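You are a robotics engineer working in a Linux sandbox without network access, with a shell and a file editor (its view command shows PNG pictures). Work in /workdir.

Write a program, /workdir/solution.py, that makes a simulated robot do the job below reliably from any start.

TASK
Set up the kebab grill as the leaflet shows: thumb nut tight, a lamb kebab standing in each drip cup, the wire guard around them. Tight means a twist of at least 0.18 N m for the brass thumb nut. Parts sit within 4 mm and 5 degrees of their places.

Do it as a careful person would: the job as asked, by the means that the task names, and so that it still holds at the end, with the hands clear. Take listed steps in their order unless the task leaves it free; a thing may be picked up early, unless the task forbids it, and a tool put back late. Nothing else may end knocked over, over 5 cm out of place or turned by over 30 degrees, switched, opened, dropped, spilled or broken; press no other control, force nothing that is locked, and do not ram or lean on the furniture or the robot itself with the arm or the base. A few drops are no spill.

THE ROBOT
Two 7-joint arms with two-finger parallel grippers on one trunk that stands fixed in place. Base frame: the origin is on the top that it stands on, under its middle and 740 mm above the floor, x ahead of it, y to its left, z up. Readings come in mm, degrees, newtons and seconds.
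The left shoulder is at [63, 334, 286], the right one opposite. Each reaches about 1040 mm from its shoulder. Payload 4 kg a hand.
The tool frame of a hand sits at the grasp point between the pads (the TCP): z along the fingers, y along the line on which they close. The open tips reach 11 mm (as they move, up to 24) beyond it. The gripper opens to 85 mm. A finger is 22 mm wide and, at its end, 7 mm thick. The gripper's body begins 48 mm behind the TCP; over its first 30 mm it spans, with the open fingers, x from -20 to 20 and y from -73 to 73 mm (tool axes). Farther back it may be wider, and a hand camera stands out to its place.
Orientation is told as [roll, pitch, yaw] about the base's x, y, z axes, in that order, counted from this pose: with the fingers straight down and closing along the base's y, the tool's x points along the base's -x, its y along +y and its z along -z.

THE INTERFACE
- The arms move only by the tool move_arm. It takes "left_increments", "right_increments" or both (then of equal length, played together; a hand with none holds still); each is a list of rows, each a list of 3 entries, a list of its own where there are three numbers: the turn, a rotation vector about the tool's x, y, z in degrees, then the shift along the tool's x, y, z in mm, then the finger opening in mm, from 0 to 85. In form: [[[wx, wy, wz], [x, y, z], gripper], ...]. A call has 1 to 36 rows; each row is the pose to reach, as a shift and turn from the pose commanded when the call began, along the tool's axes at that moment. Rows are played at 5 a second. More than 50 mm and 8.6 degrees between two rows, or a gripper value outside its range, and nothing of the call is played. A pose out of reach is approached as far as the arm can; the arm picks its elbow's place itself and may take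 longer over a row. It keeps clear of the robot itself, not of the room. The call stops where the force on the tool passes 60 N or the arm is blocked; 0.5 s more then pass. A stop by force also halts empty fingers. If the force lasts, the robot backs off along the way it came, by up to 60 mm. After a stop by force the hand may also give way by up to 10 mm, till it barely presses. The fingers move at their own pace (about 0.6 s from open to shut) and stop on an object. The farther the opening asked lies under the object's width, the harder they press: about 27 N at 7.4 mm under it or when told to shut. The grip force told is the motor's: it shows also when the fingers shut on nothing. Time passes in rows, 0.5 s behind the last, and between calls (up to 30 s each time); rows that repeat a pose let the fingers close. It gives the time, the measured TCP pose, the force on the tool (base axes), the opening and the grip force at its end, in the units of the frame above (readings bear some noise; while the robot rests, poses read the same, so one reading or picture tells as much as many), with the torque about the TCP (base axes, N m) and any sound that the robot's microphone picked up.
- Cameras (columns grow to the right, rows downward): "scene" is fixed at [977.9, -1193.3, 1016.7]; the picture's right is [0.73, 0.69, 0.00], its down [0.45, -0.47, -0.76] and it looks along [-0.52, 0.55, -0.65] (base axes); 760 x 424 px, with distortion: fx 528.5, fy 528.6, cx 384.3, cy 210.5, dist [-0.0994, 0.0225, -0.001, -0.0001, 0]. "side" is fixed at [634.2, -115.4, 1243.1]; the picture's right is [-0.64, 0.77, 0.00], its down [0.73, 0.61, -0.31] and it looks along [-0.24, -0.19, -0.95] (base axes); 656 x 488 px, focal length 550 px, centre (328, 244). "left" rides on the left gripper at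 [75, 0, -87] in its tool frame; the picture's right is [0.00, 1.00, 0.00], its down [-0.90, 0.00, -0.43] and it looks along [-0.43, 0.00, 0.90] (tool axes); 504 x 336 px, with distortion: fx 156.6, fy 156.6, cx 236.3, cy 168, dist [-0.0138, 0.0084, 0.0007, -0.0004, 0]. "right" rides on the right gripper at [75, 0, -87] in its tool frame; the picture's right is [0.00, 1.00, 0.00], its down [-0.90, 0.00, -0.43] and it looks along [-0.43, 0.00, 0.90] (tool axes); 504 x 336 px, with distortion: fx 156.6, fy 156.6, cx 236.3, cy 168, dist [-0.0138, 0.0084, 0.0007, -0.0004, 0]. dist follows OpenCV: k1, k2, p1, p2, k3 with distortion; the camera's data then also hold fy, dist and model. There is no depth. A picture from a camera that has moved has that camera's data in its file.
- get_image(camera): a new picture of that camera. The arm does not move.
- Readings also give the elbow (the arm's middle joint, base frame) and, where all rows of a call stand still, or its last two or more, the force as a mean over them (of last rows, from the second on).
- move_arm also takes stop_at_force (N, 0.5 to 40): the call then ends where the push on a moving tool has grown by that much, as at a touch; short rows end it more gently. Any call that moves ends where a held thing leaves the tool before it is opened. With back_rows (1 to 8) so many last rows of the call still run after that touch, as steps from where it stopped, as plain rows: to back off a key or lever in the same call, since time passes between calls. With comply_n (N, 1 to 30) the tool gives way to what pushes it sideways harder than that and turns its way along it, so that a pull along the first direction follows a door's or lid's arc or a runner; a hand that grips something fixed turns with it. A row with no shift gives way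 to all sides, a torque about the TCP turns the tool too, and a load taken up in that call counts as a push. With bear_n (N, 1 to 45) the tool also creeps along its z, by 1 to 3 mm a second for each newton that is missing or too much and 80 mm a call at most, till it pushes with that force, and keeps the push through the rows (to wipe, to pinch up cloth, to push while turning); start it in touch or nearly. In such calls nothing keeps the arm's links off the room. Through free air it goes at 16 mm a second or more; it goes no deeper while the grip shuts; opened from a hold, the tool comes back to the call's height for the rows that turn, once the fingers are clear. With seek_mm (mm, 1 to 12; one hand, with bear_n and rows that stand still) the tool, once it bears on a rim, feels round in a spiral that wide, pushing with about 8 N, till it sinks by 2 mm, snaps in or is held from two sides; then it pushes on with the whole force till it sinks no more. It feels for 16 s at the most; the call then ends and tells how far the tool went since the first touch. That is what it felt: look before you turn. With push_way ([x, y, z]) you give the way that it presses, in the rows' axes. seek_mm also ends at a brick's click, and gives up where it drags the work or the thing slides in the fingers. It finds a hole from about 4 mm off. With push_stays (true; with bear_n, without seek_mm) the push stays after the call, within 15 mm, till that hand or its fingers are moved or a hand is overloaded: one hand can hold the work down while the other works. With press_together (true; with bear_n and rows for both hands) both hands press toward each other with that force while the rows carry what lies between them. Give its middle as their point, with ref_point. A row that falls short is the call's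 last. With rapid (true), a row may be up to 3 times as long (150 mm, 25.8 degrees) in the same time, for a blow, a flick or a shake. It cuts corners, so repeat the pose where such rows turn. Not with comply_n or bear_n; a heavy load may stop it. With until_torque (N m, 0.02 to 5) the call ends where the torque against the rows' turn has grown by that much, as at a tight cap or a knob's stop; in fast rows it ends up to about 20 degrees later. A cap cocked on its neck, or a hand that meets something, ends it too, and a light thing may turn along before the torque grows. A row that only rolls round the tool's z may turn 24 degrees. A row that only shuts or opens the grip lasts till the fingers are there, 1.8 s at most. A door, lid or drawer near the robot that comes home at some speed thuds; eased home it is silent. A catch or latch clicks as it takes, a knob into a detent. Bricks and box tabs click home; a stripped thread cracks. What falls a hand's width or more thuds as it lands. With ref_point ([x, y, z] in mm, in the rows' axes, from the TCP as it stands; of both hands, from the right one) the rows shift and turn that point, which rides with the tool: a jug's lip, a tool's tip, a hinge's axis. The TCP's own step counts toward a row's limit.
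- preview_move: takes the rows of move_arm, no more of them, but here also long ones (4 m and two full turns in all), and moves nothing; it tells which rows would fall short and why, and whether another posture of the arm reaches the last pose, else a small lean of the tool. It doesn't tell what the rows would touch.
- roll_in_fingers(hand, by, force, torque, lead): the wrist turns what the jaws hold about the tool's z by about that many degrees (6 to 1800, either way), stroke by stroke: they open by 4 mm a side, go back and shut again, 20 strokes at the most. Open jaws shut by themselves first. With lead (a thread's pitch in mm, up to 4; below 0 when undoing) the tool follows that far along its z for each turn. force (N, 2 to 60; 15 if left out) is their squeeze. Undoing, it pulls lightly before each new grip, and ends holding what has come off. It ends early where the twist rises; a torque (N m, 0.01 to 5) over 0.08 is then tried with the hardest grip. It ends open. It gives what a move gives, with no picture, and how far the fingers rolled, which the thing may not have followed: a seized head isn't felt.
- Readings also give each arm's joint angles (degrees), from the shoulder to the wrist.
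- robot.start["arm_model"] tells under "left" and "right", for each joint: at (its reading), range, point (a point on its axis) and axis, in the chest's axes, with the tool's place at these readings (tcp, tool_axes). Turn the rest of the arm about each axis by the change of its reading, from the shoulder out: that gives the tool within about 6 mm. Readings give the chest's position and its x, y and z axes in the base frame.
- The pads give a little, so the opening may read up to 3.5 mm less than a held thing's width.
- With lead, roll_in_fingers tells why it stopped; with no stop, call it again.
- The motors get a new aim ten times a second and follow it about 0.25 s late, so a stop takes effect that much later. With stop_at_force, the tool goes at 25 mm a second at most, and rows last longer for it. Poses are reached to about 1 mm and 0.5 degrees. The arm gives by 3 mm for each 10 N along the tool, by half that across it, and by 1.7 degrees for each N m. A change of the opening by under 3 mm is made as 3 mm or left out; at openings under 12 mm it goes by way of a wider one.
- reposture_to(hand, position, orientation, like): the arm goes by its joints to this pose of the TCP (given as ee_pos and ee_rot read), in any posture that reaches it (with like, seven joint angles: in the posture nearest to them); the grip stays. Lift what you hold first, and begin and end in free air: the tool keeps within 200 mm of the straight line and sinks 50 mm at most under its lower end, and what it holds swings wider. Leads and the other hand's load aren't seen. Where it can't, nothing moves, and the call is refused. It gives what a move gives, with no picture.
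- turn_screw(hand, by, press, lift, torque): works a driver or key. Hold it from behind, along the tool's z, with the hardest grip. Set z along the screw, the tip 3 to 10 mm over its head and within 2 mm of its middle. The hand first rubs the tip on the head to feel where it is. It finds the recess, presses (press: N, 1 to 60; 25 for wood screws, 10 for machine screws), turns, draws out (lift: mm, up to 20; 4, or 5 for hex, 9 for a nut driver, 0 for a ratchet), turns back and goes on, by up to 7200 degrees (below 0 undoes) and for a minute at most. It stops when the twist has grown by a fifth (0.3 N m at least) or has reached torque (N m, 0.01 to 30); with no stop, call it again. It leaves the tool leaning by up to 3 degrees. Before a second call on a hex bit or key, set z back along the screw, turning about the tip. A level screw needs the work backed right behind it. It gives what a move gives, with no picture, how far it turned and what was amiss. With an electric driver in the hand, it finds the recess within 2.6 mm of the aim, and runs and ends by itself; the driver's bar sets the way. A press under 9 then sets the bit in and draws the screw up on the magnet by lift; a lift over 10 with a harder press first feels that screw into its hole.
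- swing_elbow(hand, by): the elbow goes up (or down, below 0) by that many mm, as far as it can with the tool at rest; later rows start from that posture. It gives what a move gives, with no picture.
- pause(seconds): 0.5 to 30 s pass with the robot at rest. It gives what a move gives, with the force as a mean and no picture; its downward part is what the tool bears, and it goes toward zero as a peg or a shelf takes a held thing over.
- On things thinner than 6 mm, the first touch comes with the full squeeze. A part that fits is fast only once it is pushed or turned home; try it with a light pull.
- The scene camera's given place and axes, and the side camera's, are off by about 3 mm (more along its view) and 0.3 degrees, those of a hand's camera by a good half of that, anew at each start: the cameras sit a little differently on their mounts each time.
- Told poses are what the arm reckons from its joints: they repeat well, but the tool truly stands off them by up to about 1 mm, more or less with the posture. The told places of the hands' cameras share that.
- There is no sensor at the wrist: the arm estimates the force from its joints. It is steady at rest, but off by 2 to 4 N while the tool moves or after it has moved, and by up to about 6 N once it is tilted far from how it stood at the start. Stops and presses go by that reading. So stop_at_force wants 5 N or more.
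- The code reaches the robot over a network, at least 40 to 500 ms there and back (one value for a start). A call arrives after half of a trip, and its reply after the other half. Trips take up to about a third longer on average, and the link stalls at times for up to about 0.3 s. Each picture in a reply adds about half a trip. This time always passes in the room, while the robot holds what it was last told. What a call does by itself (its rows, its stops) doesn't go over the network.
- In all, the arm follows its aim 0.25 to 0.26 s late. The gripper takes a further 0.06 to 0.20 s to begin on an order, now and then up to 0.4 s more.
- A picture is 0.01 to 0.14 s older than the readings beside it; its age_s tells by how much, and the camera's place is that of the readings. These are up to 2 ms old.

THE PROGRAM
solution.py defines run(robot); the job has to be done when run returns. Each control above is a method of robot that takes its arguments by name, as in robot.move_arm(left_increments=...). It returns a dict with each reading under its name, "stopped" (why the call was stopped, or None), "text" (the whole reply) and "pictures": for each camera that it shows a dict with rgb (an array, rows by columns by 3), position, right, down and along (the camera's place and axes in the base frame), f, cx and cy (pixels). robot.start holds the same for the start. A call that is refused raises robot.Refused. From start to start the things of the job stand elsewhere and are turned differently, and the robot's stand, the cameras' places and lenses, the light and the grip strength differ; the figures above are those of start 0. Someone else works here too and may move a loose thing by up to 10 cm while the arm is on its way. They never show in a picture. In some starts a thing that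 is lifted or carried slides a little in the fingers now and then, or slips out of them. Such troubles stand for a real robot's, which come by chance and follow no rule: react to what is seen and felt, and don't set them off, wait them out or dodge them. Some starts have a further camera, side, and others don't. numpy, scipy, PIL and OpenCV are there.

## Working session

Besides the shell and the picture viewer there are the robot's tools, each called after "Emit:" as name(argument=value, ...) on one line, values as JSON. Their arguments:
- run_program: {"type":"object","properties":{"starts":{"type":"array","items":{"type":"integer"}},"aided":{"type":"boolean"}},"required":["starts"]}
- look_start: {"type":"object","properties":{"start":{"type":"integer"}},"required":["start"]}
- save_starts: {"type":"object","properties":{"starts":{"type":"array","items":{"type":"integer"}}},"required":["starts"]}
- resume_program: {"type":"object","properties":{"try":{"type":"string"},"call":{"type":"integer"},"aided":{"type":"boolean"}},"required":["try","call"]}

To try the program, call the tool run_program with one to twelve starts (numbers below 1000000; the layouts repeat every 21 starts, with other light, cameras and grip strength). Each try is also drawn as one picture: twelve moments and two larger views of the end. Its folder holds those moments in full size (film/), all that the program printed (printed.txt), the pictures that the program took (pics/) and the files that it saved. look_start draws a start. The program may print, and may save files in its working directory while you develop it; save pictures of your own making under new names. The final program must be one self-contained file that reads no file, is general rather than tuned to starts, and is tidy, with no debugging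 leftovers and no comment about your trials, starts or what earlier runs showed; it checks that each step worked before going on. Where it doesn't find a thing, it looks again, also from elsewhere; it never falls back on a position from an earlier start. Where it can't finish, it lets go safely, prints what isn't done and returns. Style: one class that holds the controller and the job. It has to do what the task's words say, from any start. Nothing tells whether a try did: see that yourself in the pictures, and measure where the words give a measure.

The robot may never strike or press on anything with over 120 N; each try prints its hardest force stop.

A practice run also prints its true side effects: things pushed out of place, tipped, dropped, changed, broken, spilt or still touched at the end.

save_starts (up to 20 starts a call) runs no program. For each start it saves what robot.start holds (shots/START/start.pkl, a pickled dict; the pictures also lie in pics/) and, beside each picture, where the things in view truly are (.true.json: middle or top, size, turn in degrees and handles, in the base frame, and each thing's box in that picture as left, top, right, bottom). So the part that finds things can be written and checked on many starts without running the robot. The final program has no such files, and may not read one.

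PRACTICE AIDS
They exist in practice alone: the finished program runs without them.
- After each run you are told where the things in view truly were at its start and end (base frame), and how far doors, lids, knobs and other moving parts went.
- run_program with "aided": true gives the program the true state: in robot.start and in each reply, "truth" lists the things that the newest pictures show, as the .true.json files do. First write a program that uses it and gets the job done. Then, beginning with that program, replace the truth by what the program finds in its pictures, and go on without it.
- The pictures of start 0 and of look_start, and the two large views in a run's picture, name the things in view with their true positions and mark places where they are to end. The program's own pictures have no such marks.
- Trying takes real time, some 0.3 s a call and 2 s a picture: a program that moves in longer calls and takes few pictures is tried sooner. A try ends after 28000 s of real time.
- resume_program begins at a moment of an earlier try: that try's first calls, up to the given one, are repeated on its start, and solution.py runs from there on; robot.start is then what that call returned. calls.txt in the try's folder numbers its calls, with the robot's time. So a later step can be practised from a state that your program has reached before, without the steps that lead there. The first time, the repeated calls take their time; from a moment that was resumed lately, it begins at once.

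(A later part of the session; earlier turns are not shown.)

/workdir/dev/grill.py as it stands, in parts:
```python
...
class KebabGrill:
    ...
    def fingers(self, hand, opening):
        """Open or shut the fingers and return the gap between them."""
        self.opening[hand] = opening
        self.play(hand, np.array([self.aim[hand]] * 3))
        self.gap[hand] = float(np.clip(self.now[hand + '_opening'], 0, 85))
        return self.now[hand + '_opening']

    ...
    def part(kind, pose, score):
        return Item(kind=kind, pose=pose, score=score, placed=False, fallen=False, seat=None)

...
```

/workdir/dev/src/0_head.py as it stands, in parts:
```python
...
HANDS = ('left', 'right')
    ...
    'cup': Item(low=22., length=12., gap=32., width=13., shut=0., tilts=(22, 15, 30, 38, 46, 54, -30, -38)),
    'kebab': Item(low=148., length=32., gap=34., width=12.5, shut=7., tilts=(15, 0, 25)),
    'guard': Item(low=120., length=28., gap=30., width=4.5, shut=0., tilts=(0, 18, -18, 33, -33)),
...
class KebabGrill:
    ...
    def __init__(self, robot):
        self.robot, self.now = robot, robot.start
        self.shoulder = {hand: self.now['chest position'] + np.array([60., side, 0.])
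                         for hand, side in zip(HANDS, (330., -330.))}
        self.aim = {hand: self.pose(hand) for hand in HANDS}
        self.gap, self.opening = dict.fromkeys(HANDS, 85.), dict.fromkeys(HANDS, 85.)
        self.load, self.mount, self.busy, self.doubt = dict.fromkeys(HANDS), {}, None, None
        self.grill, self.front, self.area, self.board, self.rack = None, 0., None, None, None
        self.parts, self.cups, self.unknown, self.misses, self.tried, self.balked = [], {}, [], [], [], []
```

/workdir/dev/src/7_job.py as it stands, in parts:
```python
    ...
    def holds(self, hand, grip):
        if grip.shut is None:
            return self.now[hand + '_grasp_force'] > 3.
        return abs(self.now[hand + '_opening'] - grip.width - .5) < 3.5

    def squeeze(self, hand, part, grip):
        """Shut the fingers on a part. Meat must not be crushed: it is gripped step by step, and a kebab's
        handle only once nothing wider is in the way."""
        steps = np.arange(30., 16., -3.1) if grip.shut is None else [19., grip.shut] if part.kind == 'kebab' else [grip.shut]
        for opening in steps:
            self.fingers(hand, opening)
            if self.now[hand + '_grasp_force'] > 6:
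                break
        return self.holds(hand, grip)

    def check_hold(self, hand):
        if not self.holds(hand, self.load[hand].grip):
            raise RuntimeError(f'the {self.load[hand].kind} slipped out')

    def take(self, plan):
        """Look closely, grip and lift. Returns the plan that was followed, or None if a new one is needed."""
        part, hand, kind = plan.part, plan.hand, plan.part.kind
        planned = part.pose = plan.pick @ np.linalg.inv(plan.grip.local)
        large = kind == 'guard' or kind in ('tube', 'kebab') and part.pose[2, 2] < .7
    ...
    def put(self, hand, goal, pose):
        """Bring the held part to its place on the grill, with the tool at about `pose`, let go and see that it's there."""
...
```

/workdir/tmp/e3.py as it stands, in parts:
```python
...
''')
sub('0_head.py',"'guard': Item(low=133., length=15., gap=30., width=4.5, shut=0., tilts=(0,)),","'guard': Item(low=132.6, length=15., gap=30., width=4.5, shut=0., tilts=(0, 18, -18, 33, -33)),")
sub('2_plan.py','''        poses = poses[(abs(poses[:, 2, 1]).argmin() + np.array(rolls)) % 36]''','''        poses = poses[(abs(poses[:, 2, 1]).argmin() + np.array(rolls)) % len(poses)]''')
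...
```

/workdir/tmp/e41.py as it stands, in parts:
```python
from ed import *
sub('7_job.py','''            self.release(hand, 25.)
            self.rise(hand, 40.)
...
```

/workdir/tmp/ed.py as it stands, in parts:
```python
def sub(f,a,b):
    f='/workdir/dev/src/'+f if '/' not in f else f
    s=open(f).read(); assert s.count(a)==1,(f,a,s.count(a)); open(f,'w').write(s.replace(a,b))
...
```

```bash
cd /workdir && cp -r dev/src dev/src_042 && cd tmp && python - <<'E'
from ed import *
put('7_job.py','squeeze','''
    def squeeze(self, hand, part, grip):
        """Shut the fingers on a part, in steps of (opening, force that is enough). A kebab must not be crushed:
        its handle is gripped once nothing wider is in the way, and never with a strong gripper's full force."""
        if grip.shut is None:
            steps = [(opening, 6.) for opening in np.arange(30., 16., -3.1)]
        elif part.kind == 'kebab':
            steps = [(19., 6.), (grip.shut + 3.2, 15.), (grip.shut, 15.)]
            steps += [(grip.shut - 3.2, 15.)] * (self.strength < 36)
        else:
            steps = [(grip.shut, 0.)]
        for opening, enough in steps:
            self.fingers(hand, opening)
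            self.strength = max(self.strength, self.now[hand + '_grasp_force'])
            if self.now[hand + '_grasp_force'] > enough:
                break
        return self.holds(hand, grip)
''')
sub('0_head.py',"width=12.5, shut=7., tilts","width=12.5, shut=9., tilts")
sub('0_head.py',"self.gap, self.opening = dict.fromkeys(HANDS, 85.), dict.fromkeys(HANDS, 85.)","self.gap, self.opening, self.strength = dict.fromkeys(HANDS, 85.), dict.fromkeys(HANDS, 85.), 0.")
E
cd .. && python dev/build.py final && awk 'length>120{print FILENAME":"FNR": "length}' dev/src/*.py | wc -l; awk 'length>120{print FILENAME":"FNR":"$0}' dev/src/*.py; which pyflakes flake8 black ruff; python -c "import pyflakes" 
```

```text
94
dev/src/0_head.py:36:# The cubes and slices of a kebab from the tip up: middle, half sizes, tilts and twist, and how red and how yellow each is.
dev/src/0_head.py:37:PIECES = np.array([(-.7, -.7, 48.2, 11., 10.1, 11., 2.1, -2.8, .3, 1., 0.), (-.2, .2, 62.5, 11.9, 11., 2.8, -3.2, -1.5, 38.9, -.7, .5),
dev/src/0_head.py:38:                   (.5, .3, 74.6, 10.5, 9.7, 10., -2.7, .3, 72.7, 1., 0.), (-.1, -.2, 88.7, 10.7, 11.6, 2.3, 4.3, -1., 22.4, 0., 0.),
dev/src/0_head.py:39:                   (.3, .5, 103.5, 9.5, 10.4, 10.5, -2., 1., 57.9, 1., 0.), (-.1, -.1, 116.9, 11.5, 10.5, 2.4, 5.1, -2.9, 6.7, .1, 1.),
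dev/src/0_head.py:63:    'guard': Item(rims=[(99., 148., .3), (96., 148., .25), (96., 132., .15), (97.5, 75., .25), (97.5, 12., .25)], hole=None,
dev/src/1_motion.py:175:        return np.min([self.distance(points, posts), self.distance(fore, thick[~own]), self.fence(points), self.fence(fore) - 45,
dev/src/1_motion.py:234:        for height, rise, sink in itertools.product((0., 100., 160., 240., 290., 350., 420., 480.), (1., .5, 0.), (1., .5, 0.)):
dev/src/1_motion.py:235:            up, down = raised(first, first[2] + rise * (height - first[2])), raised(last, last[2] + sink * (height - last[2]))
dev/src/1_motion.py:238:                middles += [[raised((first + last) / 2, height, radius)], [raised(first, height, radius), raised(last, height, radius)]]
dev/src/1_motion.py:276:            return self.shifted(poses, np.minimum(max(*ahead[:2, 0], self.grill[0] + 40) + margin - ahead[2:], 0) * [1, 0, 0])
dev/src/1_motion.py:279:        sweeps = itertools.chain((kept_back(self.sweep(hand, knots), margin) for margin in (0., 80.) * (middle is not None) for knots in ways),
dev/src/1_motion.py:338:            position = self.shoulder[hand] * [1, 1, 0] + np.clip(radius, 350, 450) * self.flat(azimuth) + (height + 20) * UP
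dev/src/1_motion.py:362:            poses = self.route(hand, self.aim[hand], goal, self.body_points(hand), self.posts(hand, moving=True), middle)
dev/src/2_plan.py:55:        tip = [np.copysign(1, tilt) * (corner - PAD_HALF * np.cos(angle)), 0., grip.low + rise + PAD_HALF * np.sin(angle)]
dev/src/2_plan.py:71:                     for angle in (np.arange(SEATS) + .5) * 360 / SEATS - 90 for side in (-90, 90) if abs(self.wrap(angle, 180.)) > 25]
dev/src/2_plan.py:72:        return [Item(cost=.08 * abs(abs(tilt) - abs(usual.tilts[0])) + rise + (tilt < 0), local=spot @ self.grip_frame(kind, tilt, rise),
dev/src/2_plan.py:87:            shut, spread = (np.vstack([self.box_points(box, 8.) for box in self.finger_boxes(gap)]) for gap in (width + 4, width + more))
dev/src/2_plan.py:96:                costs = .5 * np.maximum(10 - contact, 0) + 3 * (1 - contact / (high - low)) + .05 * abs(sides) + .05 * abs(depths - 6)
dev/src/2_plan.py:100:                    if contact[index] > 3 and self.apply(pose, fingers)[:, 2].min() > floor and self.distance(fingers[None], solid) > 1:
dev/src/2_plan.py:103:                            cost=costs[index] + meat * (10 + abs(pivot - 90) / 15) + 20 * droops, local=frames[index], gap=width + more,
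dev/src/2_plan.py:104:                            width=width, shut=None if meat else max(GRIPS[part.kind].shut, width - 6.5), pivot=pivot, tilt=tilt, odd=True)
dev/src/2_plan.py:113:        return [grip for grip in self.usual_grips(part.kind) if part.pose[2, 2] > .5 and not (part.kind == 'guard' and grip.tilt)]
dev/src/2_plan.py:131:        score = self.rate(hand, poses, [0., 20., 45., 75.], self.hand_points(grip.gap, grip.width), self.posts(hand, part))
dev/src/2_plan.py:134:            again = (np.linalg.norm(poses[:, :3, 3] - miss[:3, 3], axis=1) < 25) & (abs(poses[:, :3, 1] @ miss[:3, 1]) > .85)
dev/src/2_plan.py:144:            fall = np.clip(self.sunk(poses, self.box_points([(-11, 11), (-40, 40), (0, self.tip_reach(grip.width))], 99.)) + 2, 0, 9)
dev/src/2_plan.py:175:        points = np.vstack([self.hand_points(plan.grip.width), self.apply(np.linalg.inv(plan.grip.local), self.part_points(plan.part.kind))])
dev/src/2_plan.py:190:        """The free places for a kind of part; of the seats, those near a shoulder come first, and those that gave trouble last."""
dev/src/2_plan.py:193:        seats, taken = self.seats(self.grill, self.front), [part.seat for part in self.parts if part.placed and part.kind == kind]
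dev/src/2_plan.py:196:        return [self.goal(kind, seat, 2. * rank) for rank, seat in enumerate(seat for seat in order if seat not in taken)]
dev/src/2_plan.py:208:        costs = (np.linalg.norm(spots - (self.middle(part) + self.grill) / 2, axis=-1) - 100 * (self.floor(spots) == BOARD_Z)
dev/src/2_plan.py:214:        return poses[level & (self.distance(body, self.posts(HANDS[0], part)) > 35) & (self.floor(body).max(axis=1) <= BOARD_Z)]
dev/src/2_plan.py:224:                    stops.append(Item(pose=part.pose, spot=self.middle(part) * [1, 1, 0], cost=4 + len(stops) / 2 - plan.score / 4))
dev/src/2_plan.py:233:            grips = self.odd_grips(part, ZONES[kind], cramped) + (self.usual_grips(kind) if part.pose[2, 2] > .5 else [])
dev/src/2_plan.py:238:                         drop=45., spread=40. if kind == 'cup' else 20., cost=stop.cost + .12 * (tilt - tilts[0]), final=False)
dev/src/2_plan.py:239:                    for tilt in tilts for stop in stops if tilt < 100 or not any(np.hypot(*(stop.spot - spot)[:2]) < 40 for spot in self.tried)])
dev/src/3_vision.py:4:        """A picture with its lens and its place. That of a hand's camera is reckoned from the tool's pose, so that both agree."""
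dev/src/3_vision.py:96:        cost = .3 * abs(np.degrees(np.arccos(np.clip(-ray[:, 2], -1, 1))) - slant) + .1 * abs(rays - 12) + .03 * abs(tilts)
dev/src/4_find.py:18:                value = np.tanh(2 * np.log((red + green + 20) / (np.median(red + green) + 20)) - 8 * np.maximum(blue / (red + 5) - .85, 0))
dev/src/4_find.py:61:                    total += self.match(view, 'cup', self.frame(grills, self.spin(fronts)) @ base @ cup.pose, .7) / len(views)
dev/src/4_find.py:69:        views = [view for view in self.witnesses(views, self.grill + PLATE_Z * UP, 3) if self.sights(view, self.grill) > .2] or views[:1]
dev/src/4_find.py:90:        fits = [self.climb(lambda trials: self.seat_score(view, np.c_[trials, 0 * trials[:, 0]]), seat[:2], [1., 1.], 7, 48)
dev/src/5_parts.py:42:            hole, wall = (self.sample(self.hue(view, 'light'), seen(radius * around + height * UP)) for radius in (inner, outer))
dev/src/5_parts.py:51:                total += weight / 2 * self.along(view, pixels, np.gradient(pixels, axis=1), soft).mean(axis=1) * (graze > 0)
dev/src/5_parts.py:81:            return sum(measure(view, kind, poses, soft) for view in views) / len(views) - .004 * (trials ** 2).sum(axis=1)
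dev/src/5_parts.py:124:            inside, outside = (self.sample(self.hue(view, stuff), middle + share * (rim - middle)) for share in (.65, 1.35))
dev/src/5_parts.py:138:        return np.stack(np.meshgrid(np.arange(low[0], high[0], step), np.arange(low[1], high[1], step), [0.]), -1)[:, :, 0]
dev/src/5_parts.py:141:        return self.mapped(views, grid, lambda view, points: self.sample(self.hue(view, stuff), self.project(view, points)))
dev/src/5_parts.py:167:        fits = [self.climb(score, guess + [0, 0, turn], [9., 9., 4.], count=240) for guess in guesses for turn in (0, 90)]
dev/src/5_parts.py:175:        shades = [self.sample(self.hue(view, 'light'), self.project(view, self.apply(pose, points + 14 * UP))) for view in views]
dev/src/5_parts.py:202:                if all(np.hypot(*(point - place)[:2]) > 20 for place in known) and np.hypot(*(point - self.grill)[:2]) > 115:
dev/src/5_parts.py:231:        scores = self.mapped(views, grid + 165 * UP, lambda view, points: self.kebab_score(view, self.frame(points - 165 * UP)))
dev/src/5_parts.py:232:        fits = [self.fit_handle(views, self.frame(point)) for point in self.peaks(scores, grid + BOARD_Z * UP, .15, SEATS + 2)
dev/src/5_parts.py:256:            return -(misfit ** 2).sum(axis=1) - (0. if known is None else np.linalg.norm(holes - known, axis=-1).sum(axis=1) / 4)
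dev/src/5_parts.py:258:        best, _ = max((self.climb(score, feet.mean(axis=0) + yaw * UP, [30., 30., 20.], count=320) for yaw in range(0, 360, 60)),
dev/src/5_zfallen.py:15:            steps += 2 * [np.cross(UP, rim) * 2 * np.pi / rim.shape[1]] + 2 * [0 * (eye + heights) + (high - low) / 3 * UP]
dev/src/5_zfallen.py:20:            enter, leave = np.sort([(z - points[..., 2]) / (rays[..., 2] + 1e-9) for z in (low + .3, high - .3)], axis=0)
dev/src/5_zfallen.py:29:        hole, wall = (self.sample(self.hue(view, 'light'), self.lens(view, self.apply(local, radius * self.flat(np.arange(0., 360., 45.)) + face)))
dev/src/5_zfallen.py:51:        slices = (seen('green', [59., 62.], [-6., 0., 6.], 12.) + np.clip(2 * seen('brass', [117., 120.], [-6., 0., 6.], 12.) - .4, 0, 1)).mean(axis=1) / 2
dev/src/5_zfallen.py:55:        shows = .35 * meat + .2 * gain * slices + .1 * handle + .15 * steel + .3 * self.match(view, kind, poses, soft) * np.clip(3 * meat, 0, 1)
dev/src/5_zfallen.py:56:        return shows * np.minimum(.6 + 4 * slices, 1) - .015 * np.clip(sunk - .7, 0, 6) - .008 * np.clip(aloft - 20, 0, 40)
dev/src/5_zfallen.py:68:        offsets = chance.normal(0., scatter, (count, 30, 3)) + (kind == 'kebab') * chance.uniform(-45., 45., (count, 30, 1)) * axes
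dev/src/5_zfallen.py:72:        fits = [self.refit(views, kind, guess, *((5., 7.) if kind == 'kebab' else (3., 14.)), measure) for guess in guesses]
dev/src/5_zfallen.py:101:        return np.mean([self.sample(self.hue(view, 'brass'), self.project(view, points)) > np.median(self.hue(view, 'brass')) + .15
dev/src/5_zfallen.py:129:            blobs = cv2.morphologyEx(self.blur(image, radius / 12), cv2.MORPH_TOPHAT, np.ones((int(radius * .7) | 1,) * 2))
dev/src/6_scene.py:11:                self.grill, self.front, shows = self.fit_seats(above, [15., 15., 15.], self.spot_grill(above, self.grill, 160.)[0])
dev/src/6_scene.py:43:        self.note(tall + self.find_small(views, grid, [part.pose[:3, 3] for part in tall]) + self.find_tube(views, grid))
dev/src/6_scene.py:86:            seen = [view for view in self.witnesses(views, self.middle(part)) if self.sights(view, self.middle(part)) > .3]
dev/src/6_scene.py:98:        covered = kind == 'cup' and any(other.kind == 'kebab' and other.placed and other.seat == part.seat for other in self.parts)
dev/src/6_scene.py:108:            return self.fit_handle(views, self.shifted(self.frame(part.pose[:3, 3]), 180 * (part.pose[:3, 2] - UP)))[1] > .5
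dev/src/6_scene.py:116:            guesses = [self.guess(kinds, self.witnesses(views, spot, 3 + (kinds == ('kebab',))), spot, 3) for spot in spots
dev/src/6_scene.py:121:            for rough in sorted(guesses, key=lambda part: np.linalg.norm(self.middle(part) - centre) / 1500 - part.score)[:4]:
dev/src/6_scene.py:157:        return (SEATS if kind in ('cup', 'kebab') else 1) - sum(part.placed and part.kind == kind for part in self.parts)
dev/src/6_scene.py:160:        return sorted((part for part in self.parts if part.kind == kind and not part.placed), key=lambda part: -part.score)
dev/src/6_scene.py:164:        parts = sorted((part for part in self.parts if not part.placed), key=lambda part: np.linalg.norm(self.middle(part) - point))
dev/src/6_scene.py:190:            shows = all(self.shows([view], kind, part.pose) > (.3 if view.pose[:3, 2] @ part.pose[:3, 2] < -.85 else .15) for view in views)
dev/src/6_scene.py:202:        flats = [self.fit(views, part.kind, self.shifted(pose, (floor - pose[2, 3]) * UP), np.eye(6)[:2] * 2, 0., 8, 48)[0]
dev/src/7_job.py:35:        views = self.look(self.top(part), 220. if large else 170., (hand,), self.bearing(plan.pick[:3, 0]), 20. * (kind == 'kebab'))
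dev/src/7_job.py:85:        hole, rim = (self.sample(self.hue(view, 'light'), self.project(view, spots[:, None] + RACK_Z * UP + radius * around))
dev/src/7_job.py:107:            self.fit([view], part.kind, self.fit([view], part.kind, pose, freedoms, 1., 8)[0], np.array(freedoms) / 2, 0., 8)
dev/src/7_job.py:127:        corners, bevels = np.array(list(itertools.product((-1, 1), repeat=3))), np.r_[np.eye(3), (1 - np.eye(3)) / 2 ** .5]
dev/src/7_job.py:136:        """A measure for a kebab near `pose`: it is drawn, and its colours are weighed with the picture's between two blurs."""
dev/src/7_job.py:172:        trials = np.array(list(itertools.product([0.], (-20, -13, -7, 0, 6), [0.], np.arange(-20., 21., 2.5), [0.], (0, 22, 45, 67))))
dev/src/7_job.py:173:        best, _ = max((self.climb(rough, trial, [2., 3., .3, 1.5, .2, 15.], 6, 48) for trial in trials[np.argsort(-rough(trials))[:3]]),
dev/src/7_job.py:175:        best, _ = max((self.climb(fine, best + spin * np.eye(6)[5], [1.2, 1.5, .5, .7, .4, 5.], 8, 80) for spin in range(0, 360, 90)),
dev/src/7_job.py:187:        stopped = self.move(hand, self.shifted(self.aim[hand], (height - self.height(hand, goal)) * UP), step, stop_at_force=7)
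dev/src/7_job.py:233:            self.move(hand, self.shifted(self.aim[hand], (goal.drop - height if part.kind == 'guard' else 18) * UP), 10.)
dev/src/7_job.py:245:                if np.linalg.norm((self.pose(hand) @ kebab.hold)[:2, 3] - hole) < 6 and abs(self.height(hand, goal)) < 8:
dev/src/7_job.py:262:        """Bring the held part to its place on the grill, with the tool at about `pose`, let go and see that it's there."""
dev/src/7_job.py:298:                views += self.look(top, 200., (self.busy,), slant=30., side=self.bearing(views[0].pose[:3, 3] - top) + 90)
dev/src/7_job.py:316:            return lambda trials: np.mean([measure(leaning(trials)) for measure in measures], axis=0) - .05 * (trials[:, :2] ** 2).sum(1)
dev/src/7_job.py:357:            self.doubt = next((part for part in self.beside(origin) if part.fallen and abs(part.pose[2, 2]) < .98), None)
dev/src/7_job.py:360:        """After a mishap: note where the part was lost, or put it back where it came from. A kebab is first tried at another seat."""
dev/src/7_job.py:406:                raise RuntimeError(troubles[-1] if troubles and self.loose(left[0]) else f'the {left[0]} is not to be had')
dev/src/7_job.py:431:            print('Not done:', ', '.join(f'{self.wanted(kind)} {kind}' for kind in PLACES if self.wanted(kind)), f'({error})')which: no pyflakes in (/usr/local/sbin:/usr/local/bin:/usr/sbin:/usr/bin:/sbin:/bin)
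which: no flake8 in (/usr/local/sbin:/usr/local/bin:/usr/sbin:/usr/bin:/sbin:/bin)
which: no black in (/usr/local/sbin:/usr/local/bin:/usr/sbin:/usr/bin:/sbin:/bin)
which: no ruff in (/usr/local/sbin:/usr/local/bin:/usr/sbin:/usr/bin:/sbin:/bin)
Traceback (most recent call last):
  File "<string>", line 1, in <module>
    import pyflakes
ModuleNotFoundError: No module named 'pyflakes'
```

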